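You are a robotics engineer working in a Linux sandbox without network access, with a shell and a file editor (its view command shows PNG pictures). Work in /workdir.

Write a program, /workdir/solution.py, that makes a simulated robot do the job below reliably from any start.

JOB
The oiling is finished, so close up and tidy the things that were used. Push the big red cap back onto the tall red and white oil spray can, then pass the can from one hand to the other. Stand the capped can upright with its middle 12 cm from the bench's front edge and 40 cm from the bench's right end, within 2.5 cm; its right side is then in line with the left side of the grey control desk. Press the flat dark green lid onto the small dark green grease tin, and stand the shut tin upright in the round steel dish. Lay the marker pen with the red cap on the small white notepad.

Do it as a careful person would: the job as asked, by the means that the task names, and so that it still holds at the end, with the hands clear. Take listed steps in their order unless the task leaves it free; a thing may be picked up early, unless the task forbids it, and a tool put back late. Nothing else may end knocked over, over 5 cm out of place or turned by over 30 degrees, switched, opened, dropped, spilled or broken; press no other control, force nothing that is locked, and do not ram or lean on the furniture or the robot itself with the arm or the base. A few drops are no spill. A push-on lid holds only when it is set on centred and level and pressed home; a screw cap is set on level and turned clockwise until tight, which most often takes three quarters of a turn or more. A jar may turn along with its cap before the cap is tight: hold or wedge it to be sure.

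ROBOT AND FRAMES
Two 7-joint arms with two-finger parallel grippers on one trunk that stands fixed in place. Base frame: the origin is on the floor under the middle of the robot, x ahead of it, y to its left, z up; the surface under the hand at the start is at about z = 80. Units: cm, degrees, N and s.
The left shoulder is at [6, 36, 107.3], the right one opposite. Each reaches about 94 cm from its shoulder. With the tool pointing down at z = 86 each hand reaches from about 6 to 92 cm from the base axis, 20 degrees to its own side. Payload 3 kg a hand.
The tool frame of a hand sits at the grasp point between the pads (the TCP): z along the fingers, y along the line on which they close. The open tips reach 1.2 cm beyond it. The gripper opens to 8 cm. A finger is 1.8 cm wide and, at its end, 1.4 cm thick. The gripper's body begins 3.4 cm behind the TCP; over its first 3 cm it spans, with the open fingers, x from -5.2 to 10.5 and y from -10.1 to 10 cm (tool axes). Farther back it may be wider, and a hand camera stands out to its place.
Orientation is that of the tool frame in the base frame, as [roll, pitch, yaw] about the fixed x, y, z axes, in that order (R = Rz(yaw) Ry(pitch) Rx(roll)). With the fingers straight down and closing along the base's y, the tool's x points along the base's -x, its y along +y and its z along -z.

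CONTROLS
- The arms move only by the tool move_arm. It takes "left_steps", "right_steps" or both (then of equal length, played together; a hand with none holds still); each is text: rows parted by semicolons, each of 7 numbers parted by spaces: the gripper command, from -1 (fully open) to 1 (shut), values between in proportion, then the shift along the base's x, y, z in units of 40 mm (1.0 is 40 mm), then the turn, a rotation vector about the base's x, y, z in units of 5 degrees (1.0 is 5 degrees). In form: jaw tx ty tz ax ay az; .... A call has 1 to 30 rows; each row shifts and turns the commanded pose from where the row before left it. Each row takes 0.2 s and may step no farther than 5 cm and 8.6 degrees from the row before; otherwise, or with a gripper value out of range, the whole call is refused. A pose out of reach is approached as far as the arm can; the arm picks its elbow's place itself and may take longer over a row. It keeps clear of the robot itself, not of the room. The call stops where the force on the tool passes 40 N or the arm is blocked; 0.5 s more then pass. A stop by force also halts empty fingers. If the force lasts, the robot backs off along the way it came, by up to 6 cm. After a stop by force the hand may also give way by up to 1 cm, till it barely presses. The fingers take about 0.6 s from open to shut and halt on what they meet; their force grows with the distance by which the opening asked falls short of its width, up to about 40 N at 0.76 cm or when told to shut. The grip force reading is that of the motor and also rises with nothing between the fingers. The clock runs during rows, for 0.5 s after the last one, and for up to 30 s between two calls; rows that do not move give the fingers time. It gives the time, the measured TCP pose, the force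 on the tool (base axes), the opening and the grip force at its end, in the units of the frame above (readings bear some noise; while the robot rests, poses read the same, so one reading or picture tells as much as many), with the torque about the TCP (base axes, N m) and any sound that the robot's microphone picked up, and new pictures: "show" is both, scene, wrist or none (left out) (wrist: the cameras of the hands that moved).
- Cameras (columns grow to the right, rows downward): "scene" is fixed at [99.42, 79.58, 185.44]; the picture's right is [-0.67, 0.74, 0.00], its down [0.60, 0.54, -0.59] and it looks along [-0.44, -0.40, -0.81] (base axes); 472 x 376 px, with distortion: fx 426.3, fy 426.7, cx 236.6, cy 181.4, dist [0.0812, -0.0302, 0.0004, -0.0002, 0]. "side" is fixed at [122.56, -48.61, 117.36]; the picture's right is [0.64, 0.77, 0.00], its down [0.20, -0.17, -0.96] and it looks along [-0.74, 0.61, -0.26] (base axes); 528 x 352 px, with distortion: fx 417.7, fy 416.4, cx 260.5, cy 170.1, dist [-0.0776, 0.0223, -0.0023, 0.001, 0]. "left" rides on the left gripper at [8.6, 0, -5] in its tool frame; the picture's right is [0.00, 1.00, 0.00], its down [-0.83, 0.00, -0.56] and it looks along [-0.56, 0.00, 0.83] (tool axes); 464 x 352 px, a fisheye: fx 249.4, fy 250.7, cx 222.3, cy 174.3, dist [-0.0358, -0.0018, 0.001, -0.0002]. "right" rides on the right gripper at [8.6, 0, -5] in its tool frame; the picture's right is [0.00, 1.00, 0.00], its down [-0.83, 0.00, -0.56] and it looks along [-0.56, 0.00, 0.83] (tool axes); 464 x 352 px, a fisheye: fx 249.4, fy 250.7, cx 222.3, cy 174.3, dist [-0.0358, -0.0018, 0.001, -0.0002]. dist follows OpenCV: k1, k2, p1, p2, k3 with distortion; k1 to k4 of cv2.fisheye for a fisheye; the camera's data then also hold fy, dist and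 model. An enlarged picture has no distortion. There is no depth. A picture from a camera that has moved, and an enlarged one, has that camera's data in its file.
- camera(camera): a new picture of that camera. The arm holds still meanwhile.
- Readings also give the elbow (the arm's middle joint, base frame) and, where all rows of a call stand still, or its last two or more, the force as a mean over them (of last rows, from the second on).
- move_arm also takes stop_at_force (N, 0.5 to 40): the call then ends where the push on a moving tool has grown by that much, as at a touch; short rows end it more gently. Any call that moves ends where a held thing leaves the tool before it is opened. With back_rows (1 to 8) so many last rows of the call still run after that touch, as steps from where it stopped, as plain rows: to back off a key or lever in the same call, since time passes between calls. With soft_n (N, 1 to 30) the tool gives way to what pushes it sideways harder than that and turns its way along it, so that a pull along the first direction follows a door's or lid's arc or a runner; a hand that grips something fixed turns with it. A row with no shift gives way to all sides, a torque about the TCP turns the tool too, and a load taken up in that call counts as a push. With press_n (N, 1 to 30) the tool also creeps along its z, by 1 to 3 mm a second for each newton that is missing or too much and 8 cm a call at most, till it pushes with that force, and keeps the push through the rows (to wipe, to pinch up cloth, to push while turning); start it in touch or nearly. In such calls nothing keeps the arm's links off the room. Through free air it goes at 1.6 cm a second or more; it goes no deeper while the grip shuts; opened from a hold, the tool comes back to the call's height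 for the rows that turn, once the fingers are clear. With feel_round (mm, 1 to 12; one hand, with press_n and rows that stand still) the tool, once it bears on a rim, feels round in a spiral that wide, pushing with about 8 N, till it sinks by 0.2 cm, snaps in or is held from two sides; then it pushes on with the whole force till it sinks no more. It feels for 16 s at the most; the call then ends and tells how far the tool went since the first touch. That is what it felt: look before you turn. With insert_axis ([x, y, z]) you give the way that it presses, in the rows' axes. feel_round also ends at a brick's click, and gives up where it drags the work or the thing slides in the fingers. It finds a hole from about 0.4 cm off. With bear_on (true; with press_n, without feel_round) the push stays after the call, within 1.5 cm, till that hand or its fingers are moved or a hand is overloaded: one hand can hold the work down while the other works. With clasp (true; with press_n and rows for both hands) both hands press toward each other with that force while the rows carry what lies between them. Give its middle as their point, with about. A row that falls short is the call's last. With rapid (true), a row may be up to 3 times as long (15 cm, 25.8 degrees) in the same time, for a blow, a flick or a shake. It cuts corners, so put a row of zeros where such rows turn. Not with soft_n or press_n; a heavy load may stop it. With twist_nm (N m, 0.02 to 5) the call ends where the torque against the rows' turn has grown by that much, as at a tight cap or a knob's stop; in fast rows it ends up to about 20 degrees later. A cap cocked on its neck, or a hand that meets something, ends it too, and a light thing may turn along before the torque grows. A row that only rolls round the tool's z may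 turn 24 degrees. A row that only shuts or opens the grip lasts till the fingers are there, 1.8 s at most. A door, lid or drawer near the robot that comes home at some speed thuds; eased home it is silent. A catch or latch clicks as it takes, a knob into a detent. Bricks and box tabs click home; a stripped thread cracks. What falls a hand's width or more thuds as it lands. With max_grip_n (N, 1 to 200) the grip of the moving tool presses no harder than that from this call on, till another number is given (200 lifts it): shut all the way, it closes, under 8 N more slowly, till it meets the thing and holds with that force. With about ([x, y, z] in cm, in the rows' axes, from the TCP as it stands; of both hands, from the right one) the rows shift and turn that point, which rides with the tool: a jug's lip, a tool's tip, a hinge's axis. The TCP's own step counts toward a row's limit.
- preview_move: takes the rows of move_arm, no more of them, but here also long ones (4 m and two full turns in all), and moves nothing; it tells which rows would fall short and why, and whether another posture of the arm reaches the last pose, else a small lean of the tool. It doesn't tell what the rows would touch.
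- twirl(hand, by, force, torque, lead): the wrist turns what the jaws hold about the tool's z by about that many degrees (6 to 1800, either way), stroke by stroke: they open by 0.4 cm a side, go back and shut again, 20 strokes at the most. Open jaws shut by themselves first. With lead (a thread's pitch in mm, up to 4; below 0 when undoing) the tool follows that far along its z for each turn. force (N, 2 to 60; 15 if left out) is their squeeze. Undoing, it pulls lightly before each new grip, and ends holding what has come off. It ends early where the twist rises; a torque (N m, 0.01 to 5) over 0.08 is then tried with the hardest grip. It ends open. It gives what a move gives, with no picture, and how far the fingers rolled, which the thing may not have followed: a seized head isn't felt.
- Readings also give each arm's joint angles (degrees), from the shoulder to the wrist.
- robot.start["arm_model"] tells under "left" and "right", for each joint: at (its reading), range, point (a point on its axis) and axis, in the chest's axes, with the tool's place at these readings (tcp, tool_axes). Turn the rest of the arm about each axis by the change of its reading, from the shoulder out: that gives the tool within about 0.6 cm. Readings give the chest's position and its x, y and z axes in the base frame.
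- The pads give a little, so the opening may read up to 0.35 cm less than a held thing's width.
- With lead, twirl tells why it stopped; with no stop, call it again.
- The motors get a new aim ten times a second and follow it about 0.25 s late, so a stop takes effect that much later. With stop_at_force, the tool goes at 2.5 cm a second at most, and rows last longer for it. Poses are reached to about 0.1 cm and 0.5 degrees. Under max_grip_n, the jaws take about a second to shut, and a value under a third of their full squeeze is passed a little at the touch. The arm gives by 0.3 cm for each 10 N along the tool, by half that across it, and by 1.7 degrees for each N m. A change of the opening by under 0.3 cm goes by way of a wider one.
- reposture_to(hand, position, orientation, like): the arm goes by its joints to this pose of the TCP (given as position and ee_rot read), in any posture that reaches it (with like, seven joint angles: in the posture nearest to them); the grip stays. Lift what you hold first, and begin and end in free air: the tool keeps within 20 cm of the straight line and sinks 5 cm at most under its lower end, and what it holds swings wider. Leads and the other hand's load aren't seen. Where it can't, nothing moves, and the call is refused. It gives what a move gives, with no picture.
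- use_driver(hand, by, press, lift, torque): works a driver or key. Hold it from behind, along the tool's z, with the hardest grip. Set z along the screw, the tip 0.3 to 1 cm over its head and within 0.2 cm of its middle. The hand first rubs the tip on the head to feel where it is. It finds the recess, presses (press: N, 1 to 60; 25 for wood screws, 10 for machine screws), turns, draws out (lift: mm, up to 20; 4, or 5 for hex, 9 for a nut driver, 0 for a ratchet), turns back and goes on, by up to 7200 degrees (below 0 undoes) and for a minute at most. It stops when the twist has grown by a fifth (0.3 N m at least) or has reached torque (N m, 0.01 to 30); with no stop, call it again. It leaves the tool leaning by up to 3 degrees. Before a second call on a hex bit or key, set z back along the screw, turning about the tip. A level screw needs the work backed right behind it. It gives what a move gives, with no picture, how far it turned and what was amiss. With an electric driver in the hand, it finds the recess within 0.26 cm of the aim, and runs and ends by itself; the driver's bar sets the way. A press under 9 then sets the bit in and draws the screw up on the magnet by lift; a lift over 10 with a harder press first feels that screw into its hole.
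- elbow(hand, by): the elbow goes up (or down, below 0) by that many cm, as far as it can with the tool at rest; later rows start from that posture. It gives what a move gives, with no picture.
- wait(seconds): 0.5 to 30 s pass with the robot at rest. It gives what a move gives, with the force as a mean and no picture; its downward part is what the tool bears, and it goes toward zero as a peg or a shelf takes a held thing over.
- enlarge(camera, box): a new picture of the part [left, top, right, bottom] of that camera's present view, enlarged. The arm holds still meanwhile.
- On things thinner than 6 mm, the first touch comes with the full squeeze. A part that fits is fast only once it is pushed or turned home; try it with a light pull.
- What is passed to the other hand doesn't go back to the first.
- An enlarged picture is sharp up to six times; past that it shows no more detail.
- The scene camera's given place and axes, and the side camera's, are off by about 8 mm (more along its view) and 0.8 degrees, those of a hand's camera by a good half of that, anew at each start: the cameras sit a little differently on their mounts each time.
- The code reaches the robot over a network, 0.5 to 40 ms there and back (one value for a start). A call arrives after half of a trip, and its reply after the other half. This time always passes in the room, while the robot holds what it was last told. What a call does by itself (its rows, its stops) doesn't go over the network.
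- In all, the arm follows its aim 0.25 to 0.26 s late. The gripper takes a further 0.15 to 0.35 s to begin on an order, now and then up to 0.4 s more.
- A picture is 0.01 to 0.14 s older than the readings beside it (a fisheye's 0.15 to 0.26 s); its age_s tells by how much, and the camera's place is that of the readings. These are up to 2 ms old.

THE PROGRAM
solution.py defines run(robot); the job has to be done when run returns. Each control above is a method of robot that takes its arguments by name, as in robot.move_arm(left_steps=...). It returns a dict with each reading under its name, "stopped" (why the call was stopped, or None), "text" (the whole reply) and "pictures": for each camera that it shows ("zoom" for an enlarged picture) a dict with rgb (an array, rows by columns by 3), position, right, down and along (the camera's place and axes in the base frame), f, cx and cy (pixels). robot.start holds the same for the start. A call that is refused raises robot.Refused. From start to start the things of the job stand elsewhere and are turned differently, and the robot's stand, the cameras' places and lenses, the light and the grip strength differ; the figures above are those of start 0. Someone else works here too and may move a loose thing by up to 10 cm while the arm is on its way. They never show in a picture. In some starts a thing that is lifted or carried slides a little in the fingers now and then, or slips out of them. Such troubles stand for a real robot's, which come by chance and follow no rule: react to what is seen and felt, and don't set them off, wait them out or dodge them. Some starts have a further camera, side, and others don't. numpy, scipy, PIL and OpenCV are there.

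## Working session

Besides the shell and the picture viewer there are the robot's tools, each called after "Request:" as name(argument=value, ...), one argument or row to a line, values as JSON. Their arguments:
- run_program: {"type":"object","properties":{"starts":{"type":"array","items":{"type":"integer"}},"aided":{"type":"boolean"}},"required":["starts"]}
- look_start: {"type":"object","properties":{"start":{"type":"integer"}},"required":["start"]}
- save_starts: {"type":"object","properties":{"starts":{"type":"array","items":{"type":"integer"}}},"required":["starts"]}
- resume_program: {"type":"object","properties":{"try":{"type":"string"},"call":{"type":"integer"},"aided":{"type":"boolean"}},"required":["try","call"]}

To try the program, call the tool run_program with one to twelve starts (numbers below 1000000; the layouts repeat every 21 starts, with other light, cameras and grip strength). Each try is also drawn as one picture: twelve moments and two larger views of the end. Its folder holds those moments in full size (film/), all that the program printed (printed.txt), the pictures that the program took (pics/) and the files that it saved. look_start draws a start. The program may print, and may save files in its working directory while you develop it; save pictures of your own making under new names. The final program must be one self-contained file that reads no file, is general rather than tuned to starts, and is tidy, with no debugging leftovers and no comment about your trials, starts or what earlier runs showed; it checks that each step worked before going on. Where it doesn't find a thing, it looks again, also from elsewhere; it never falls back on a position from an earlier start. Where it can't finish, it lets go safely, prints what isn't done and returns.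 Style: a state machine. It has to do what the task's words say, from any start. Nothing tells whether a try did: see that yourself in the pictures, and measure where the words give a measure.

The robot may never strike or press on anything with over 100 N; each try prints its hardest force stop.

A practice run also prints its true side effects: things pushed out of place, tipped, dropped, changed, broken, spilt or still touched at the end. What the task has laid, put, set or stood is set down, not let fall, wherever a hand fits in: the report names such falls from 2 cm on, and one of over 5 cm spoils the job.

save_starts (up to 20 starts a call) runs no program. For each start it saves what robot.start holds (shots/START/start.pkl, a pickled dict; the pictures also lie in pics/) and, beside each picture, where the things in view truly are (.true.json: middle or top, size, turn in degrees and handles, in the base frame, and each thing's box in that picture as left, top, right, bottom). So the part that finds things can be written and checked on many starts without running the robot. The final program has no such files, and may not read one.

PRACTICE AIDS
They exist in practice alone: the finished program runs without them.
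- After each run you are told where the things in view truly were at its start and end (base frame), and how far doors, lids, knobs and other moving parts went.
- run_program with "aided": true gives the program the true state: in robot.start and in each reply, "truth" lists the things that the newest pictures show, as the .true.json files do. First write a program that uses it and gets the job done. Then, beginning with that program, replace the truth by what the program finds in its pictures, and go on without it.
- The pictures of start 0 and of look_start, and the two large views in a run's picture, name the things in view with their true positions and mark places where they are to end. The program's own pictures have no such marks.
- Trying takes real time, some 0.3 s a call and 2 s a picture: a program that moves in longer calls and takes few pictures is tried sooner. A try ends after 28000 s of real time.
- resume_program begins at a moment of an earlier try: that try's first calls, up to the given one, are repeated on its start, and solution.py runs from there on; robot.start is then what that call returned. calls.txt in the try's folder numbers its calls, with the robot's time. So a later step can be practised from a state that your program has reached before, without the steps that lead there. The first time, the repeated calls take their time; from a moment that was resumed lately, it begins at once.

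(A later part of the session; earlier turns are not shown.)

```bash
cd /workdir && cat src/d_plan.py src/e_view.py
```

```text
# ----------------------------------------------------------------- planning

GOOD_RATING = 0.6
LEAST_RATING = -0.8
SIDE_GRIP = 7.8                 # how far over its foot the can is taken from the side
CARRY_HEIGHT = 0.6              # a load goes low, so that it does not fall far if it slips
LOOK_DISTANCE = 42.0
PITCHES = np.array([0.0, 8, -8, 16, -16, 26, -26])
BENDS = np.mgrid[-16:17:2.0, -16:17:2.0].reshape(2, -1).T       # to the side, after one and two thirds of a way


@dataclass
class Load:
    """What a hand holds: the thing as it was picked up, and the hand's pose then."""
    name: str
    thing: Thing
    pose: np.ndarray
    width: float

    @property
    def offset(self):
        """How far the thing's middle lies ahead of the TCP; across, the fingers centre it."""
        return (self.thing.xy - self.pose[:2]) @ heading(self.pose[3])[:2]

    def carried(self, pose):
        """The thing, with the hand at that pose."""
        change = pose - self.pose
        return self.thing.at(pose[:3] + self.offset * heading(pose[3]),
                             yaw=self.thing.yaw + change[3], floor=self.thing.floor + change[2])

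    def pose_for(self, target, yaw):
        """The pose of that yaw which puts the thing's middle and foot at the target's."""
        xy = target.xy - self.offset * heading(yaw)[:2]
        return np.array([*xy, self.pose[2] + target.floor - self.thing.floor, yaw, self.pose[4]])

    @property
    def play(self):
        """How far it could slide down in the fingers and still be held."""
        return self.thing.floor + self.thing.height - self.pose[2] + 1.2

    def foot(self):
        """Points round its foot, slid down as far as it can, in the tool frame."""
        return (self.carried(self.pose).footprint() - self.play * UP - self.pose[:3]) @ tool_axes(self.pose)

    def height_over(self, level):
        """The height of the TCP at which it clears that level, even if it slides."""
        return level + self.thing.height + 1.2


@dataclass
class Transfer:
    rating: float
    arm: Arm
    pick: np.ndarray
    opening: float


def opening_for(thing, spare=2.2):
    return min(8.0, 2 * thing.size.radius + spare)


def rate(room, slack):
    """About the room in cm, less for joints near their stops; more than 1 cm counts for little."""
    rating = np.minimum(room, 1) + 0.25 * np.clip(room - 1, 0, 2) - 0.05 * np.clip(14 - slack, 0, None)
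    return np.where(slack > 3, rating, -99.0)


def rate_grips(arm, poses, solids, opening):
    """Rates poses by the room there and on the way down."""
    room, slack = arm.survey(np.stack([poses, raised(poses, 5.0)]), solids, opening)
    rating = rate(room.min(0), slack.min(0)) - 0.001 * np.abs(poses[..., 3] + 25 * arm.outward)
    for aim in arm.missed_aims:
        rating -= 0.7 * (np.linalg.norm((poses - aim) * [1, 1, 0, 0.15, 0], axis=-1) < 5)
    return rating


def grips(thing, yaws, pitches, along=0.0):
    """Poses [pitch, yaw] that hold the thing, that far along it, with the fingertips just off its floor."""
    x, y = thing.xy + along * heading(thing.yaw)[:2]
    tips = 1.2 * np.cos(np.radians(pitches)) + 0.9 * np.abs(np.sin(np.radians(pitches)))
    heights = thing.floor + np.maximum(thing.grip, tips + 0.15)
    return np.array([[[x, y, z, yaw, pitch] for yaw in yaws] for z, pitch in zip(heights, pitches)])


def place_yaws(arm, target):
    """Yaws of the hand that put a thing down as target, and what each loses by laying it askew."""
    if not target.lying:
        return arm.yaws, 0.0
    yaws = wrapped(target.yaw, 180) + np.arange(-270.0, 271.0, 15.0)
    return yaws, np.minimum((wrapped(yaws - target.yaw, 180) / 40) ** 2, 1.2)


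def plan_transfer(arms, thing, target, solids, place_solids=None, steepest=16):
    """The best hand and grip to take a thing and put it down as target, tilted as before."""
    pitches = PITCHES[np.abs(PITCHES) <= steepest]
    ways = [(2.2, 0.0), (1.0, 0.0)] + [(1.0, along) for along in (-3.5, 3.5) if thing.lying]
    put_down, best = {}, None
    for arm in arms:
        yaws, askew = place_yaws(arm, target)
        put_down[arm] = (rate_grips(arm, grips(target, yaws, pitches), place_solids or solids,
                                    opening_for(thing, 1.2)) - askew).max(1)
    for spare, along in ways:
        for arm in arms:
            yaws = wrapped(thing.yaw, 180) + np.array([-180.0, 0.0, 180.0]) if thing.lying else arm.yaws
            picks = grips(thing, yaws, pitches, along)
            pick_up = rate_grips(arm, picks, solids, opening_for(thing, spare))
            both = np.array([pick_up.max(1), put_down[arm]])
            rating = (0.8 * both.min(0) + 0.2 * both.max(0) - 0.025 * np.abs(pitches)
                      - 0.25 * (2.2 - spare) - 0.05 * abs(along))
            k = int(rating.argmax())
            if best is None or rating[k] > best.rating:
                best = Transfer(rating[k], arm, picks[k, pick_up[k].argmax()], opening_for(thing, spare))
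        if best.rating > GOOD_RATING:
            break
    return best


def plan_place(arm, target, solids):
    """The best pose in which the arm puts down what it holds as target."""
    yaws, askew = place_yaws(arm, target)
    poses = np.array([arm.load.pose_for(target, yaw) for yaw in yaws])
    rating = rate_grips(arm, poses, solids, opening_for(target, 1.2)) - askew - 0.001 * np.abs(yaws - arm.pose[3])
    if rating.max() < LEAST_RATING:
        raise Setback(f"the {arm.side} hand does not get to the place for the {arm.load.name}")
    return poses[rating.argmax()]


def plan_side_grip(arm, xy, solids):
    """The rating and pose of the best grip from the side on a can that stands at xy."""
    yaws = np.arange(-130.0, -49.0, 10.0)
    poses = np.array([[[*(xy + back * heading(yaw)[:2]), BENCH + SIDE_GRIP, yaw, 90.0] for yaw in yaws]
                      for back in (0.5, 7.0)])
    room, slack = arm.survey(poses, solids)
    rating = rate(room.min(0), slack.min(0)) - 0.004 * np.abs(yaws + 90)
    return rating.max(), poses[0, rating.argmax()]


def turn_grip(thing):
    """How far from its foot a lying thing is held to stand it up."""
    return min(thing.size.length - 1.0, SIDE_GRIP)


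def plan_turn(arms, thing, spots, solids):
    """The best hand and grip to take a toppled thing and turn it: from upturned to lying, or on to upright."""
    yaws = wrapped(thing.yaw) + np.array([-180.0, 180.0]) if thing.lying else None
    along = turn_grip(thing) - thing.size.length / 2 if thing.lying else 0.0
    transfers = []
    for arm in arms:
        for picks in grips(thing, yaws if thing.lying else arm.yaws, np.array([0.0, -12, -24]), along):
            pick_up = rate_grips(arm, picks, solids, opening_for(thing))
            put_down, _ = plan_turned_place(arm, thing, picks[0, 4], spots, solids)
            transfers.append(Transfer(min(pick_up.max(), put_down), arm, picks[pick_up.argmax()], opening_for(thing)))
    return max(transfers, key=lambda transfer: transfer.rating)


def plan_turned_place(arm, thing, pitch, spots, solids):
    """The rating, and the poses before and after the turn, for the best spot to set down a thing taken at that pitch.

    A squat thing needs less than a quarter turn: let go, it settles by itself.
    """
    turn = 90 if thing.size.length > 4 * thing.size.radius else 65 if thing.lying else 80
    height = BENCH + (turn_grip(thing) if thing.lying else thing.size.radius)
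    after = np.array([[*spot.xy, height, arm.outward * yaw, pitch + turn] for spot in spots for yaw in (70, 90, 110)])
    before = raised(after, 6.0) * [1, 1, 1, 0, 0] + [0, 0, 0, arm.outward * 40, pitch]
    back = np.pad(-7 * tool_axes(after)[:, :, 2], ((0, 0), (0, 2)))
    room, slack = arm.survey(np.stack([before, (before + raised(after, 6.0)) / 2, after, after + back]), solids)
    rating = rate(room.min(0), slack.min(0)) - 0.01 * np.linalg.norm(after[:, :2] - thing.xy, axis=1)
    return rating.max(), (before[rating.argmax()], after[rating.argmax()])


def plan_look(arm, point, solids):
    """A pose whose camera looks down at the point, as steeply as it can; None if there is none."""
    poses = np.array([[0, 0, 0, yaw, pitch] for yaw in range(-60, 61, 15) for pitch in (26, 18, 10, 0, -10)], float)
    poses[:, :3] = point - tool_axes(poses) @ (CAMERA_PLACE + LOOK_DISTANCE * CAMERA_LOOK)
    room, slack = arm.survey(poses, solids)
    rating = np.where((room > 3) & (slack > 6), poses[:, 4] - 0.2 * np.abs(poses[:, 3]), -np.inf)
    return poses[rating.argmax()] if np.isfinite(rating.max()) else None


def bent_paths(start, goal, bends):
    """For each pair of bends, 25 points from the start to the goal; every eighth is a corner."""
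    share = np.linspace(0, 3, 25)
    swerve = np.array([np.interp(share, range(4), [0, *bend, 0]) for bend in bends])
    paths = np.tile(np.linspace(start, goal, 25), (len(bends), 1, 1))
    paths[..., :2] += swerve[..., None] * unit(goal[:2] - start[:2])[::-1] * [-1, 1]
    return paths


def path_risks(paths, thing, solids, bench):
    """For each path, its length weighted by how ill the thing would fare if it fell there."""
    middles = (paths[:, 1:, :2] + paths[:, :-1, :2]) / 2
    feet = np.pad(middles, ((0, 0), (0, 0), (0, 1)), constant_values=BENCH)
    on_things = np.max([ramp(solid.distance(feet) - thing.size.radius, 1.5, 0.8)
                        * min(1.0, (solid.top - BENCH) * thing.height / 20) for solid in solids], 0)
    off_work_area = ramp(np.abs(bench.to_bench(middles)[0] - 16), 10.5, 12.5)
    return ((0.1 + on_things + 5 * off_work_area) * np.linalg.norm(np.diff(paths[..., :2], axis=1), axis=2)).sum(1)


def plan_route(arm, goal, solids, bench):
    """The corners of a way to the goal that clears everything.

    An empty hand goes up, across and down.  A load goes round other things, and rises only where it has to.
    """
    start, load, bends = arm.pose, arm.load, np.zeros((1, 2))
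    near = np.linalg.norm((goal - start)[:2]) < 3 and np.abs((goal - start)[3:]).max() < 10
    if load:
        heights = load.height_over(BENCH + CARRY_HEIGHT) + np.r_[0:7:1.0, 7:28:1.5]
    else:
        heights = (max(start[2], goal[2]) if near else BENCH + 21) + np.r_[0:27:2.0]
    if load and not near:
        safest = path_risks(bent_paths(start, goal, BENDS), load.thing, solids, bench).argsort()[:4]
        bends = np.vstack([bends, BENDS[safest], np.outer([4, -4, 8, -8, 13, -13], [1, 1])])
    paths = bent_paths(start, goal, bends)
    poses = np.repeat(paths[:, None], len(heights), 1)
    poses[..., 2] = heights[:, None]

    def survey(poses):
        return arm.survey(poses, solids, max(arm.opening, arm.width), load)

    room, slack = survey(poses)
    ends, _ = survey(np.array([poses[0, 0, 0], at_height(goal, max(heights[0], goal[2]))]))
    wanted = np.minimum(2.2, np.linspace(*ends.clip(0.6), 25) + np.hanning(25) * 6)
    shortfall = np.maximum.accumulate(np.maximum(wanted - room, 0)[:, ::-1], 1)[:, ::-1] ** 2
    levels = (shortfall + (0.03 if load else 0.005) * heights[:, None]).argmin(1)
    needed = heights[levels]
    if not load:
        return [at_height(pose, max(pose[2], needed.max())) for pose in (start, goal)] + [goal]

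    needed[:, [0, -1]] = np.maximum(needed[:, [0, -1]], [start[2], goal[2]])
    stairs = np.minimum(np.maximum.accumulate(needed, 1)[:, 1:], np.maximum.accumulate(needed[:, ::-1], 1)[:, :0:-1])
    exposure = ((stairs - heights[0] + 1) * np.linalg.norm(np.diff(paths[..., :2], axis=1), axis=2)).sum(1)
    strained = np.take_along_axis(slack, levels[:, None], 1).min((1, 2)) < 3
    best = (np.take_along_axis(shortfall, levels[:, None], 1).max((1, 2)) + 0.003 * exposure
            + 0.02 * path_risks(paths, load.thing, solids, bench) + 10 * (strained & bends.any(1))).argmin()

    corners, before = [], start[2]
    for k, height in enumerate(stairs[best]):
        if abs(height - before) > 0.05 or (k in (8, 16) and bends[best].any()):
            corners += [at_height(paths[best, k], before), at_height(paths[best, k], height)]
        before = height
    return [*corners, at_height(goal, before), goal]


# ----------------------------------------------------------------- pictures

WIDE_BOX = [75, 25, 375, 325]
FINGER_BOX = [90, 200, 355, 351]
CLOSE_BOX = [120, 130, 330, 340]


def climb(score, start, steps, rounds=5):
    """Searches round the start on ever finer grids; returns the best point and its score."""
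    best = np.array(start, float)
    grid = np.stack(np.meshgrid(*[np.arange(-2, 3)] * len(best)), -1).reshape(-1, len(best)) * steps
    for _ in range(rounds):
        scores = score(best + grid)
        best, grid = best + grid[scores.argmax()], grid / 2
    return best, float(scores.max())


def sample(image, pixels, border=cv2.BORDER_REPLICATE):
    """The image's values at pixels of any shape."""
    flat = pixels.reshape(-1, 2).astype(np.float32)
    rows = np.pad(flat, ((0, -len(flat) % 1024), (0, 0))).reshape(-1, 1024, 2)
    values = cv2.remap(image, rows, None, cv2.INTER_LINEAR, borderMode=border).reshape(-1, *image.shape[2:])
    return values[:len(flat)].reshape(pixels.shape[:-1] + image.shape[2:])


def blurred(image, sigma):
    return cv2.GaussianBlur(image, (0, 0), sigma)


def slopes(image):
    return cv2.Sobel(image, -1, 1, 0) / 8, cv2.Sobel(image, -1, 0, 1) / 8


class View:
    """An enlarged picture of a hand's camera."""

    def __init__(self, picture, arm):
        self.arm, self.tcp, self.tool, self.width = arm, arm.position, arm.axes, arm.width
        self.given_place = np.array(picture["position"], float)
        self.axes = np.column_stack([picture["right"], picture["down"], picture["along"]])
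        self.f, self.centre = picture["f"], np.array([picture["cx"], picture["cy"]])
        self.rgb = picture["rgb"].astype(np.float32)
        self.shade = np.log(self.rgb + 30)
        self.open = np.ones(self.rgb.shape[:2], np.float32)
        self.colours, self.edges = {}, {}

    @property
    def eye(self):
        return self.given_place + self.tool @ self.arm.camera_shift

    def project(self, points):
        seen = (points - self.eye) @ self.axes
        return seen[..., :2] / np.maximum(seen[..., 2:], 0.1) * self.f + self.centre

    def trace(self, points, tangents):
        """Pixels of points on lines, the lines' normals there, and the tangents' lengths in pixels."""
        pixels = self.project(points)
        along = (self.project(points + 0.01 * tangents) - pixels) * 100
        return pixels, unit(along[..., ::-1] * [1, -1]), np.linalg.norm(along, axis=-1)

    def hide(self, points):
        """Leaves the part of the picture that the points span out of all searches."""
        hull = cv2.convexHull(np.clip(self.project(points), -2000, 2000).astype(np.int32))
        cv2.fillConvexPoly(self.open, hull, 0.0)

    def hide_fingers(self):
        for side in (-1, 1):
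            corners = [[x, side * (self.width / 2 + y), z] for x in (-1.0, 1.0)
                       for y, z in ((-0.1, 1.45), (1.6, 1.45), (-0.1, -3.4), (4.5, -3.4))]
            self.hide(self.tcp + corners @ self.tool.T)

    def shows(self, pixels):
        return sample(self.open, pixels, cv2.BORDER_CONSTANT)

    def step(self, points, tangents, image):
        """How much the image rises across the lines, to their left as the picture shows them."""
        pixels, normals, _ = self.trace(points, tangents)
        return sample(image, pixels + normals) - sample(image, pixels - normals), pixels

    def edge(self, pixels, normals, sigma):
        """Squared contrast across the normals and along them, at that blur."""
        if sigma not in self.edges:
            dx, dy = slopes(blurred(self.shade, 0.9))
            self.edges[sigma] = blurred(np.dstack([(dx * dx).mean(2), (dx * dy).mean(2), (dy * dy).mean(2)]), sigma)
        xx, xy, yy = np.moveaxis(sample(self.edges[sigma], pixels), -1, 0)
        nx, ny = normals[..., 0], normals[..., 1]
        across = np.maximum(xx * nx * nx + 2 * xy * nx * ny + yy * ny * ny, 0)
        return across, xx + yy - across

    def read_colours(self, bench, things):
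        """Maps how red, green and so on each pixel is, with the bare bench top as the grey."""
        xy = bench.to_base(*np.mgrid[1:WORK_DEPTH - 2, 1:WORK_LENGTH]).reshape(-1, 2)
        points = np.column_stack([xy, np.full(len(xy), BENCH)])
        for thing in things:
            points = points[replace(thing.solid(), wall=0.0).distance(points) > 1.5]
        pixels = self.project(points)
        pixels = pixels[self.shows(pixels) > 0.99]
        grey = np.percentile(sample(self.rgb, pixels) if len(pixels) > 15 else self.rgb.reshape(-1, 3), 55, axis=0)
        r, g, b = np.moveaxis(blurred(self.rgb, 1.0) / grey, -1, 0)
        light = (r + g + b) / 3
        red, green, yellow = ((r - g) / (light + 0.1), (g - (r + b) / 2) / (light + 0.1),
                              (np.minimum(r, g) - b) / (light + 0.1))
        grey = ramp(np.abs(red), 0.25, 0.12) * ramp(np.abs(yellow), 0.14, 0.08)
        greenish = ramp(green, 0.45, 0.3) * ramp(red, 0.1, 0.03)
        reddish = ramp(red, 0.12, 0.35) * ramp(yellow, 0.3, 0.15)
        self.colours = {
            "red": reddish,
            "bright red": reddish * ramp(r, 0.6, 0.8),
            "deep red": reddish * ramp(r, 0.85, 0.65),
            "red band": cv2.dilate(reddish, np.ones((5, 5))),
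            "green": greenish * ramp(green, 0.02, 0.055) * ramp(light, 0.95, 0.8),
            "dark": greenish * ramp(green, -0.02, 0.03) * ramp(light, 0.7, 0.5),
            "cream": ramp(yellow, 0.05, 0.12) * ramp(yellow, 0.6, 0.45) * ramp(light, 0.5, 0.7),
            "white": grey * (0.6 * ramp(light, 0.55, 0.8) + 0.4 * ramp(light, 0.98, 1.12)),
            "pale": grey * ramp(light, 0.35, 0.55),
        }


def find_camera_shift(view):
    """By how much the camera sits off its given place, from where it sees the dark finger pads."""
    gap = view.width / 2
    corners = np.array([[0.88, gap, 1.34], [0.88, gap + 0.9, 1.34], [0.88, gap + 0.9, -0.58],
                        [0.88, gap + 0.82, -0.58], [-0.88, gap + 0.82, -0.58], [-0.88, gap, -0.58], [-0.88, gap, 0.2]])
    lines = [(np.linspace(corners[k], corners[k + 1], 10)[2:-2], corners[k + 1] - corners[k]) for k in (0, 1, 3, 4, 5)]
    points = np.vstack([line * [1, side, 1] for line, _ in lines for side in (1, -1)])
    tangents = np.repeat([way * [side, 1, side] for _, way in lines for side in (1, -1)], 6, axis=0)
    points = view.eye + (points - CAMERA_PLACE) @ view.tool.T
    grey = view.shade.mean(2)

    def score(shifts, image):
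        rise, _ = view.step(points - (shifts @ view.tool.T)[:, None], tangents @ view.tool.T, image)
        return rise.mean(1)

    coarse, fine = blurred(grey, 4.0), blurred(grey, 1.2)
    ticks = np.arange(-1.6, 1.61, 0.1)
    shifts = np.stack(np.meshgrid(ticks, ticks, ticks), -1).reshape(-1, 3)
    return climb(lambda shifts: score(shifts, fine), shifts[score(shifts, coarse).argmax()], 0.05)
```

```bash
cd /workdir && cat src/f_find.py
```

```text
# ----------------------------------------------------- finding the things

@dataclass(frozen=True)
class Looks:
    """How a round thing looks; places are measured along its axis, from its foot."""
    rings: tuple                # place, radius, the way that end faces (0: seen from all sides)
    sides: tuple = ()           # from, to, radius
    side_colours: tuple = ()    # place, colour
    face_colours: tuple = ()    # place, radius, the way it faces, colour


CAN_SIDE = ((0.7, "red band"), (7.0, "pale"), (11.0, "pale"))
LOOKS = {
    "can": Looks(((0.0, 3.1, -1), (12.88, 3.17, 1), (14.45, 1.22, 1)), ((0.3, 13.0, 3.17),), CAN_SIDE,
                 ((13.8, 2.5, 1, "pale"),)),
    "capped can": Looks(((0.0, 3.1, -1), (17.4, 3.1, 1)), ((0.3, 17.0, 3.2),),
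                        CAN_SIDE + ((14.0, "red"), (16.5, "red")), ((17.6, 2.6, 1, "red"),)),
    "cap": Looks(((0.0, 3.18, -1), (4.45, 3.1, 1)), ((0.2, 4.0, 3.16),), ((0.8, "red"), (3.5, "red")),
                 ((4.55, 1.0, 1, "red"), (4.55, 2.6, 1, "bright red"), (0.0, 2.6, -1, "deep red"))),
    "tin": Looks(((0.0, 2.24, -1), (5.0, 2.19, 1)), ((0.2, 5.0, 2.19),), ((0.8, "dark"), (4.2, "dark")),
                 ((5.0, 0.6, 1, "cream"), (4.8, 1.3, 1, "cream"))),
    "shut tin": Looks(((0.0, 2.24, -1), (5.25, 2.29, 1)), ((0.2, 4.3, 2.19),), ((0.8, "dark"), (4.0, "dark")),
                      ((5.25, 1.9, 1, "green"),)),
    "lid": Looks(((0.0, 2.32, -1), (0.85, 2.31, 1)), (), (), ((0.9, 1.9, 1, "green"),)),
    "pen": Looks(((0.0, 0.8, -1), (13.5, 0.8, 1)), ((0.0, 8.5, 0.8), (8.7, 13.3, 0.9)),
                 ((0.4, "red"), (2.0, "white"), (7.0, "white"), (9.5, "red"), (11.0, "red"), (12.5, "red"))),
    "dish": Looks(((3.6, 7.4, 0), (2.1, 6.05, 0))),
}


def round_frame(thing, spots, eye):
    """Foot, axis, and two ways across the axis (toward the eye and aside), for spots [x, y, yaw]."""
    foot = np.column_stack([spots[:, :2], np.full(len(spots), thing.floor)])
    axis = np.tile(UP, (len(spots), 1))
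    if thing.upturned:
        foot, axis = foot + thing.size.length * UP, -axis
    if thing.lying:
        turn = np.radians(spots[:, 2])
        axis = np.column_stack([np.cos(turn), np.sin(turn), 0 * turn])
        foot = foot + thing.size.radius * UP - thing.size.length / 2 * axis
    height = ((eye - foot) * axis).sum(1, keepdims=True)
    toward = eye - foot - height * axis
    reach = np.linalg.norm(toward, axis=1, keepdims=True) + 1e-9
    return (foot[:, None], axis[:, None], (toward / reach)[:, None], np.cross(axis, toward / reach)[:, None],
            height, reach)


def pad_points(thing, spots, u, v):
    turn = np.radians(spots[:, 2:3])
    c, s = np.cos(turn), np.sin(turn)
    u, v = u * thing.size.length / 2, v * thing.size.radius
    return np.dstack([spots[:, :1] + c * u - s * v, spots[:, 1:2] + s * u + c * v,
                      0 * c * u + thing.floor + PAD_THICKNESS])


def outline(thing, spots, eye):
    """Points on the edges that the eye would see of the thing at each spot, with tangents and weights."""
    if thing.kind == "pad":
        long, short = np.linspace(-0.9, 0.9, 12), np.linspace(-0.85, 0.85, 8)
        u, v = np.r_[long, long, np.repeat([-1, 1], 8)], np.r_[np.repeat([-1, 1], 12), short, short]
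        points = pad_points(thing, spots, u, v)
        tangents = pad_points(thing, spots, u + (abs(v) == 1) / 6, v + (abs(u) == 1) / 4) - points
        return points, tangents, np.ones(points.shape[:2])
    foot, axis, toward, aside, height, reach = round_frame(thing, spots, eye)
    looks, parts = LOOKS[thing.kind], []
    turn = np.linspace(0, 2 * np.pi, 28, endpoint=False)[:, None]
    out, round_ = np.cos(turn) * toward + np.sin(turn) * aside, np.cos(turn) * aside - np.sin(turn) * toward
    for place, radius, facing in looks.rings:
        face_seen, side_seen = facing * (height - place) > 0, np.cos(turn.T) * reach > radius
        weight = np.where(face_seen & side_seen, 0.3, face_seen | side_seen | (facing == 0))
        parts.append((foot + place * axis + radius * out, radius * turn[1] * round_, weight))
    for start, end, radius in looks.sides:
        cos = np.minimum(radius / reach, 1)[..., None]
        places = np.linspace(start, end, 15)[1::2, None]
        for way in (-1, 1):
            points = foot + places * axis + radius * (cos * toward + way * np.sqrt(1 - cos ** 2) * aside)
            parts.append((points, 0 * points + axis * (end - start) / 7, np.tile(reach > 1.2 * radius, 7)))
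    return tuple(np.hstack(part) for part in zip(*parts))


def patches(thing, spots, eye):
    """Points on the thing at each spot, by colour, each weighted by how squarely the eye sees it."""
    if thing.kind == "pad":
        u, v = np.mgrid[-0.9:0.91:0.3, -0.85:0.86:0.425].reshape(2, -1)
        return [("white", pad_points(thing, spots, u, v), np.ones((len(spots), len(u))))]
    foot, axis, toward, aside, _, _ = round_frame(thing, spots, eye)
    looks, found = LOOKS[thing.kind], []

    def outward(turns):
        return np.cos(turns)[:, None] * toward + np.sin(turns)[:, None] * aside

    for place, colour in looks.side_colours:
        normals = outward(np.radians([-40, -20, 0, 20, 40]))
        found.append((colour, foot + place * axis + 0.95 * thing.size.radius * normals, normals))
    for place, radius, facing, colour in looks.face_colours:
        found.append((colour, foot + place * axis + radius * outward(np.arange(8) * np.pi / 4), facing * axis))
    return [(colour, points, np.maximum((unit(eye - points) * normals).sum(-1), 0)) for colour, points, normals in found]


def colour_match(view, thing, spots):
    """For each spot, how well the worst and the average of the thing's colours agree with the picture."""
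    sums, weights = {}, {}
    for colour, points, weight in patches(thing, spots, view.eye):
        pixels = view.project(points)
        weight = weight * view.shows(pixels)
        sums[colour] = sums.get(colour, 0) + (sample(view.colours[colour], pixels) * weight).sum(1)
        weights[colour] = weights.get(colour, 0) + weight.sum(1)
    if not sums:
        return np.ones(len(spots))
    shares = np.array([(sums[colour] + 0.3) / (weights[colour] + 0.5) for colour in sums if weights[colour].any()])
    return np.sqrt(shares.min(0) * shares.mean(0))


def edge_match(view, thing, spots, sigma):
    """For each spot: the share of the outline that lies on edges, their contrast, and the share in view."""
    points, tangents, weight = outline(thing, spots, view.eye)
    pixels, normals, length = view.trace(points, tangents)
    whole = (weight * length).sum(1) + 1e-6
    weight = weight * length * view.shows(pixels)
    seen = weight.sum(1) + 1e-6
    across, along = view.edge(pixels, normals, sigma)
    support = ((across - along) / (across + along + 1.2e-4) * weight).sum(1) / seen
    return support, (np.maximum(across - along, 0) ** 0.3 * weight).sum(1) / seen, seen / whole


def search_spots(view, thing, bench):
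    """Spots all over the part of the work area that the view shows."""
    step = 0.8 if thing.lying else np.clip(7 * (view.eye[2] - thing.floor - thing.height) / view.f, 0.4, 0.8)
    xy = bench.to_base(*np.mgrid[-2:WORK_DEPTH + 1:step, 0:WORK_LENGTH:step]).reshape(-1, 2)
    pixels = view.project(np.column_stack([xy, np.full(len(xy), thing.floor + thing.height / 2)]))
    xy = xy[((pixels > -20) & (pixels < np.add(view.open.shape[::-1], 20))).all(1)]
    yaws = np.arange(0, 180 if thing.kind == "pad" else 360, 12.0) if thing.lying else [0.0]
    return np.column_stack([np.repeat(xy, len(yaws), 0), np.tile(yaws, len(xy))])


def refine(view, thing):
    """Fits the outline to the picture, starting from where the thing is; returns it and a certainty."""
    free = 3 if thing.lying else 2
    spot = [thing.x, thing.y, thing.yaw][:free]
    for sigma, step, rounds in ((2.5, 0.3, 2), (0.8, 0.1, 3)):
        spot, _ = climb(lambda spots: edge_match(view, thing, spots, sigma)[1], spot,
                        np.array([step, step, 12 * step])[:free], rounds)
    support, _, seen = edge_match(view, thing, spot[None], 0.8)
    certainty = max(support[0], 0) * colour_match(view, thing, spot[None])[0] * ramp(seen[0], 0.1, 0.8)
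    return thing.at(spot, yaw=float(spot[2]) if thing.lying else 0.0), float(certainty)


def is_gone(view, thing):
    """Whether the view shows the thing's place, but no such thing there."""
    _, _, seen = edge_match(view, thing, np.array([[thing.x, thing.y, thing.yaw]]), 0.8)
    return seen[0] > 0.7 and refine(view, thing)[1] < 0.2


def sightings(view, thing, bench):
    """The best few fits of such a thing in the view, each with its certainty."""
    spots = search_spots(view, thing, bench)
    if not len(spots):
        return []
    colour = colour_match(view, thing, spots)
    keep = np.argsort(-colour)[:1500 if thing.lying else 5000]
    keep = keep[colour[keep] > 0.3]
    if not len(keep):
        return []
    spots = spots[keep]
    support, _, seen = edge_match(view, thing, spots, 2.5)
    score, found = colour[keep] * (support + 0.3) * ramp(seen, 0.2, 0.6), []
    least = max(0.6 * score.max(), 0.15)
    while len(found) < 3 and score.max() > least:
        spot = spots[score.argmax()]
        found.append(refine(view, thing.at(spot, yaw=spot[2])))
        score[np.linalg.norm(spots[:, :2] - spot[:2], axis=1) < 2] = 0
    return found


def on_floor(view, thing, floor):
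    """The thing fitted anew, along the same line of sight but resting at another height."""
    drop = view.eye[2] - thing.height / 2
    xy = view.eye[:2] + (thing.xy - view.eye[:2]) * (drop - floor) / (drop - thing.floor)
    return refine(view, thing.at(xy, floor=floor))[0]


def find_lid_offset(view, lid, tin):
    """The shift that brings the held lid right over the tin, or None if the picture does not tell.

    The tin's brown inside shows as a crescent between its rim and the lid's lower edge.
    """
    brown = blurred(view.shade[..., 0] - view.shade[..., 1], 1.5)
    toward = math.degrees(math.atan2(view.eye[1] - lid.y, view.eye[0] - lid.x))
    outward = np.array([heading(toward + turn) for turn in range(-60, 61, 3)])

    def fit(thing, height, radius, sign):
        def score(spots):
            centres = np.column_stack([spots, np.full(len(spots), height)])
            return sign * view.step(centres[:, None] + radius * outward, np.cross(UP, outward), brown)[0].mean(1)

        spots = thing.xy + np.mgrid[-0.6:0.61:0.04, -0.6:0.61:0.04].reshape(2, -1).T
        return climb(score, spots[score(spots).argmax()], 0.02, 3)

    edge, edge_contrast = fit(lid, lid.floor, 2.33, -1)
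    rim, rim_contrast = fit(tin, tin.floor + tin.height, 2.2, 1)
    return rim - edge if edge_contrast > 0.018 and rim_contrast > 0.025 else None


def find_bench(view):
    """The bench's front right corner, as the two edges where its top ends against darker things."""
    run = np.arange(1.0, 27.0, 1.4)
    grey = blurred(view.shade.mean(2), 1.5)

    def score(corners):
        turn = np.radians(corners[:, 2:])
        inward = np.dstack([np.cos(turn), np.sin(turn), 0 * turn])
        leftward = np.cross(UP, inward)
        corner = np.pad(corners[:, None, :2], ((0, 0), (0, 0), (0, 1)), constant_values=BENCH)
        rises = [np.tanh(view.step(corner + run[:, None] * way, sign * way, grey)[0] / 0.1).mean(1)
                 for way, sign in ((leftward, -1), (inward, 1))]
        return np.minimum(*rises) + 0.3 * np.maximum(*rises)

    corners = np.mgrid[34:66:0.5, -64:-24:0.5, -6:7:2.0].reshape(3, -1).T
    corner, quality = climb(score, corners[score(corners).argmax()], [0.2, 0.2, 0.6])
    return Bench(*corner) if quality > 0.7 else None
```

```bash
cd /workdir && cat -n src/g_place.py
```

```text
     1	# ------------------------------------------------- looking and handling
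     2	
     3	NAMES = ("dish", "pad", "cap", "can", "tin", "pen", "lid")      # one that is found may cover those after it
     4	NOWHERE = (math.inf, math.inf)
     5	FIRST_LOOKS = ((14, 14), (14, 38), (18, 58), (18, 82))          # depth and length on the bench
     6	FURTHER_LOOKS = ((10, 26), (22, 48), (10, 70), (16, 98))
     7	
     8	
     9	class Workplace:
    10	    """The two arms and what is known of the bench, with the ways to look at things and to handle them."""
    11	
    12	    def __init__(self, robot):
    13	        self.robot = robot
    14	        self.left, self.right = self.arms = Arm(robot, "left"), Arm(robot, "right")
    15	        self.bench = None
    16	        self.loose = list(NAMES)
    17	        self.things = {}
    18	        self.set_at = dict.fromkeys(NAMES, NOWHERE)
    19	        self.missed_at = dict.fromkeys(NAMES, NOWHERE)
    20	
    21	    def solids(self, *without):
    22	        held = [arm.load.name for arm in self.arms if arm.load]
    23	        things = [thing.solid() for name, thing in self.things.items() if name not in (*without, *held)]
    24	        return things + self.bench.equipment()
    25	
    26	    def floor_under(self, thing):
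    27	        dish, pad = self.things.get("dish"), self.things.get("pad")
    28	        if dish and thing.gap(dish.xy) < dish.size.radius - DISH_WALL:
    29	            return BENCH + DISH_FLOOR
    30	        if pad and pad.solid().distance(np.array([thing.x, thing.y, BENCH])) < 0:
    31	            return BENCH + PAD_THICKNESS
    32	        return BENCH
    33	
    34	    # ---- looking
    35	
    36	    def picture(self, arm, box):
    37	        arm.rest(1)
    38	        return View(self.robot.enlarge(camera=arm.side, box=box)["pictures"]["zoom"], arm)
    39	
    40	    def look(self, arm):
    41	        view = self.picture(arm, WIDE_BOX)
    42	        view.hide_fingers()
    43	        if arm.load:
    44	            view.hide(arm.load.carried(arm.pose).hull(0.25))
    45	        view.read_colours(self.bench, self.things.values())
    46	        return view
    47	
    48	    def measure_bench(self):
    49	        """Finds the bench's corner, and where the hands' cameras really sit."""
    50	        for x, y, z in ((59, -38, 114), (54, -46, 118), (62, -30, 122)):
    51	            self.right.move(np.array([x, y, z, 0.0, 20.0]))
    52	            view = self.picture(self.right, WIDE_BOX)
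    53	            self.bench = find_bench(view)
    54	            if self.bench:
    55	                break
    56	        else:
    57	            raise Setback("the bench's corner is not to be seen")
    58	        for arm, lengths in ((self.right, (20, 8, 32)), (self.left, (94, 104, 84))):
    59	            best = 0.0
    60	            for length in lengths:
    61	                self.travel(arm, np.r_[self.bench.to_base(4, length), BENCH + 22, 0, 40])
    62	                shift, contrast = find_camera_shift(self.picture(arm, FINGER_BOX))
    63	                if contrast > best:
    64	                    arm.camera_shift, best = shift, contrast
    65	                if contrast > 0.25:
    66	                    break
    67	        self.bench = find_bench(view) or self.bench
    68	
    69	    def look_round(self):
    70	        """Finds all things anew, from above."""
    71	        missing = self.loose
    72	        for spots in (FIRST_LOOKS, FURTHER_LOOKS):
    73	            views = []
    74	            for depth, length in spots:
    75	                point = np.r_[self.bench.to_base(depth, length), BENCH]
    76	                arm = self.left if point[1] > 2 else self.right
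    77	                pose = plan_look(arm, point, self.solids())
    78	                if pose is not None:
    79	                    arm.opening = 8.0
    80	                    self.travel(arm, pose)
    81	                    views.append(self.look(arm))
    82	            missing = self.recognise(views, missing)
    83	            if not missing:
    84	                return
    85	        raise Setback("not to be seen: " + ", ".join(missing))
    86	
    87	    def look_again(self, arm, name):
    88	        """Finds the thing anew from where the hand is; tells about how far it has moved.
    89	
    90	        If it is not found, a look from above has to tell first whether it is still there.
    91	        """
    92	        before = self.things[name]
    93	        if self.recognise([self.look(arm)], [name]) and before.gap(self.missed_at[name]) > 1.0:
    94	            self.missed_at[name] = before.xy
    95	            raise Setback(f"the {name} is not seen where it was")
    96	        thing = self.things[name]
    97	        return thing.gap(before.xy) + abs(math.radians(thing.turn_from(before))) * thing.size.length / 4
    98	
    99	    def recognise(self, views, sought):
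   100	        """Takes from the views the places of the things sought, and of others that have plainly moved.
   101	
   102	        Returns the names of those sought in vain.
   103	        """
   104	        missing = []
   105	        for name in self.loose:
   106	            if any(arm.load and arm.load.name == name for arm in self.arms):
   107	                continue
   108	            if name in sought or any(is_gone(view, self.things[name]) for view in views if name in self.things):
   109	                thing = self.find(views, name)
   110	                if thing:
   111	                    self.things[name] = thing
   112	                elif name in sought:
   113	                    missing.append(name)
   114	            if name in self.things and name not in ("dish", "pad", *missing):
   115	                for view in views:
   116	                    view.hide(self.things[name].hull(0.1))
   117	        return missing
   118	
   119	    def find(self, views, name):
   120	        """The thing as the view that shows it best has it, or None."""
   121	        known = self.things.get(name)
   122	        form = known or Thing(name, 0.0, 0.0, lying=name in ("pen", "pad"))
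   123	        fits = [(*fit, view) for view in views for fit in sightings(view, form, self.bench)]
   124	        fits += [(*refine(view, known), view) for view in views if known]
   125	        thing, certainty, view = max(fits, key=lambda fit: fit[1], default=(form, 0.0, None))
   126	        if certainty < (0.2 if known and thing.gap(known.xy) < 1.2 else 0.33 if form.kind == "can" else 0.45):
   127	            return None
   128	        floor = BENCH if name in ("dish", "pad") else self.floor_under(thing)
   129	        return thing if floor == thing.floor else on_floor(view, thing, floor)
   130	
   131	    # ---- handling
   132	
   133	    def travel(self, arm, goal):
   134	        other = self.left if arm is self.right else self.right
   135	        if not other.load:
   136	            self.park(other)
   137	        *way, last = plan_route(arm, goal, self.solids(), self.bench)
   138	        if last[2] < min(way[-1][2] - 1, BENCH + 20):
   139	            arm.move(*way)
   140	            arm.descend(last)
   141	        else:
   142	            arm.move(*way, last)
   143	
   144	    def park(self, arm):
   145	        if np.linalg.norm(arm.position - arm.home[:3]) > 3:
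   146	            arm.opening = 8.0
   147	            arm.move(*plan_route(arm, arm.home, self.solids(), self.bench))
   148	
   149	    def pick(self, name, plan):
   150	        """Goes down to the thing, looking at it on the way, and grips it; returns the arm that holds it."""
   151	        for _ in range(5):
   152	            transfer, planned = plan(), self.things[name]
   153	            if transfer.rating < LEAST_RATING:
   154	                raise Setback(f"no hand gets at the {name}")
   155	            arm, over = transfer.arm, max(planned.height - planned.size.grip, 0.0) + 2.2
   156	            hold = Load(name, planned, transfer.pick, 0.0)
   157	
   158	            def grip():
   159	                thing = self.things[name]
   160	                return hold.pose_for(thing, hold.pose[3] + thing.turn_from(planned))
   161	
   162	            arm.opening = transfer.opening
   163	            self.travel(arm, raised(grip(), over + 3.5))
   164	            if self.look_again(arm, name) < 1.2:
   165	                arm.descend(raised(grip(), over))
   166	                if self.look_again(arm, name) < 0.5:
   167	                    break
   168	        else:
   169	            raise Setback(f"the {name} does not keep still")
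   170	        pose = grip()
   171	        arm.settle(raised(pose, over), 0.15)
   172	        if arm.feel(-over * UP, 5.0, pace=0.35):
   173	            if arm.position[2] > pose[2] + 0.8:
   174	                raise Setback(f"the hand met something on its way to the {name}")
   175	            pose = at_height(pose, arm.position[2] + 0.2)
   176	        arm.settle(pose, 0.15)
   177	        self.close(arm, name, self.things[name])
   178	        return arm
   179	
   180	    def close(self, arm, name, thing):
   181	        arm.set_opening(0.0)
   182	        if abs(arm.width - 2 * thing.size.radius) > 0.5:
   183	            raise Setback(f"the fingers missed the {name}")
   184	        arm.load = Load(name, thing, arm.pose, arm.width)
   185	        arm.snapped = False
   186	        self.set_at[name] = NOWHERE
   187	
   188	    def let_go(self, arm, opening):
   189	        arm.load = None
   190	        arm.set_opening(opening)
   191	
   192	    def lower(self, arm, floor):
   193	        """Lowers what the arm holds till it rests, at about that height, and lets go of it."""
   194	        load = arm.load
   195	        if not arm.feel((floor - 1.0 - load.carried(arm.pose).floor) * UP, 3.0, pace=0.25):
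   196	            raise Setback(f"the {load.name} met nothing to rest on")
   197	        thing = load.carried(arm.pose)
   198	        if thing.floor > floor + load.play + 0.5:
   199	            raise Setback(f"the {load.name} met something on its way down")
   200	        self.let_go(arm, opening_for(thing, 1.2 if thing.size.radius < 3 else 2.2))
   201	        self.things[load.name] = replace(thing, floor=floor)
   202	        self.set_at[load.name] = thing.xy
   203	
   204	    def rise(self, arm, name):
   205	        """Takes the open hand up and off the thing."""
   206	        thing = self.things[name]
   207	        arm.move(at_height(arm.pose, thing.floor + thing.height + 5.0), pace=2.0)
   208	
   209	    def set_down(self, arm, floor):
   210	        name = arm.load.name
   211	        self.lower(arm, floor)
   212	        self.rise(arm, name)
   213	
   214	    def put(self, arm, target):
   215	        """Carries what the arm holds to a free place and sets it down there."""
   216	        place = plan_place(arm, target, self.solids())
   217	        self.travel(arm, at_height(place, arm.load.height_over(target.floor + CARRY_HEIGHT)))
   218	        self.set_down(arm, target.floor)
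   219	
   220	
```

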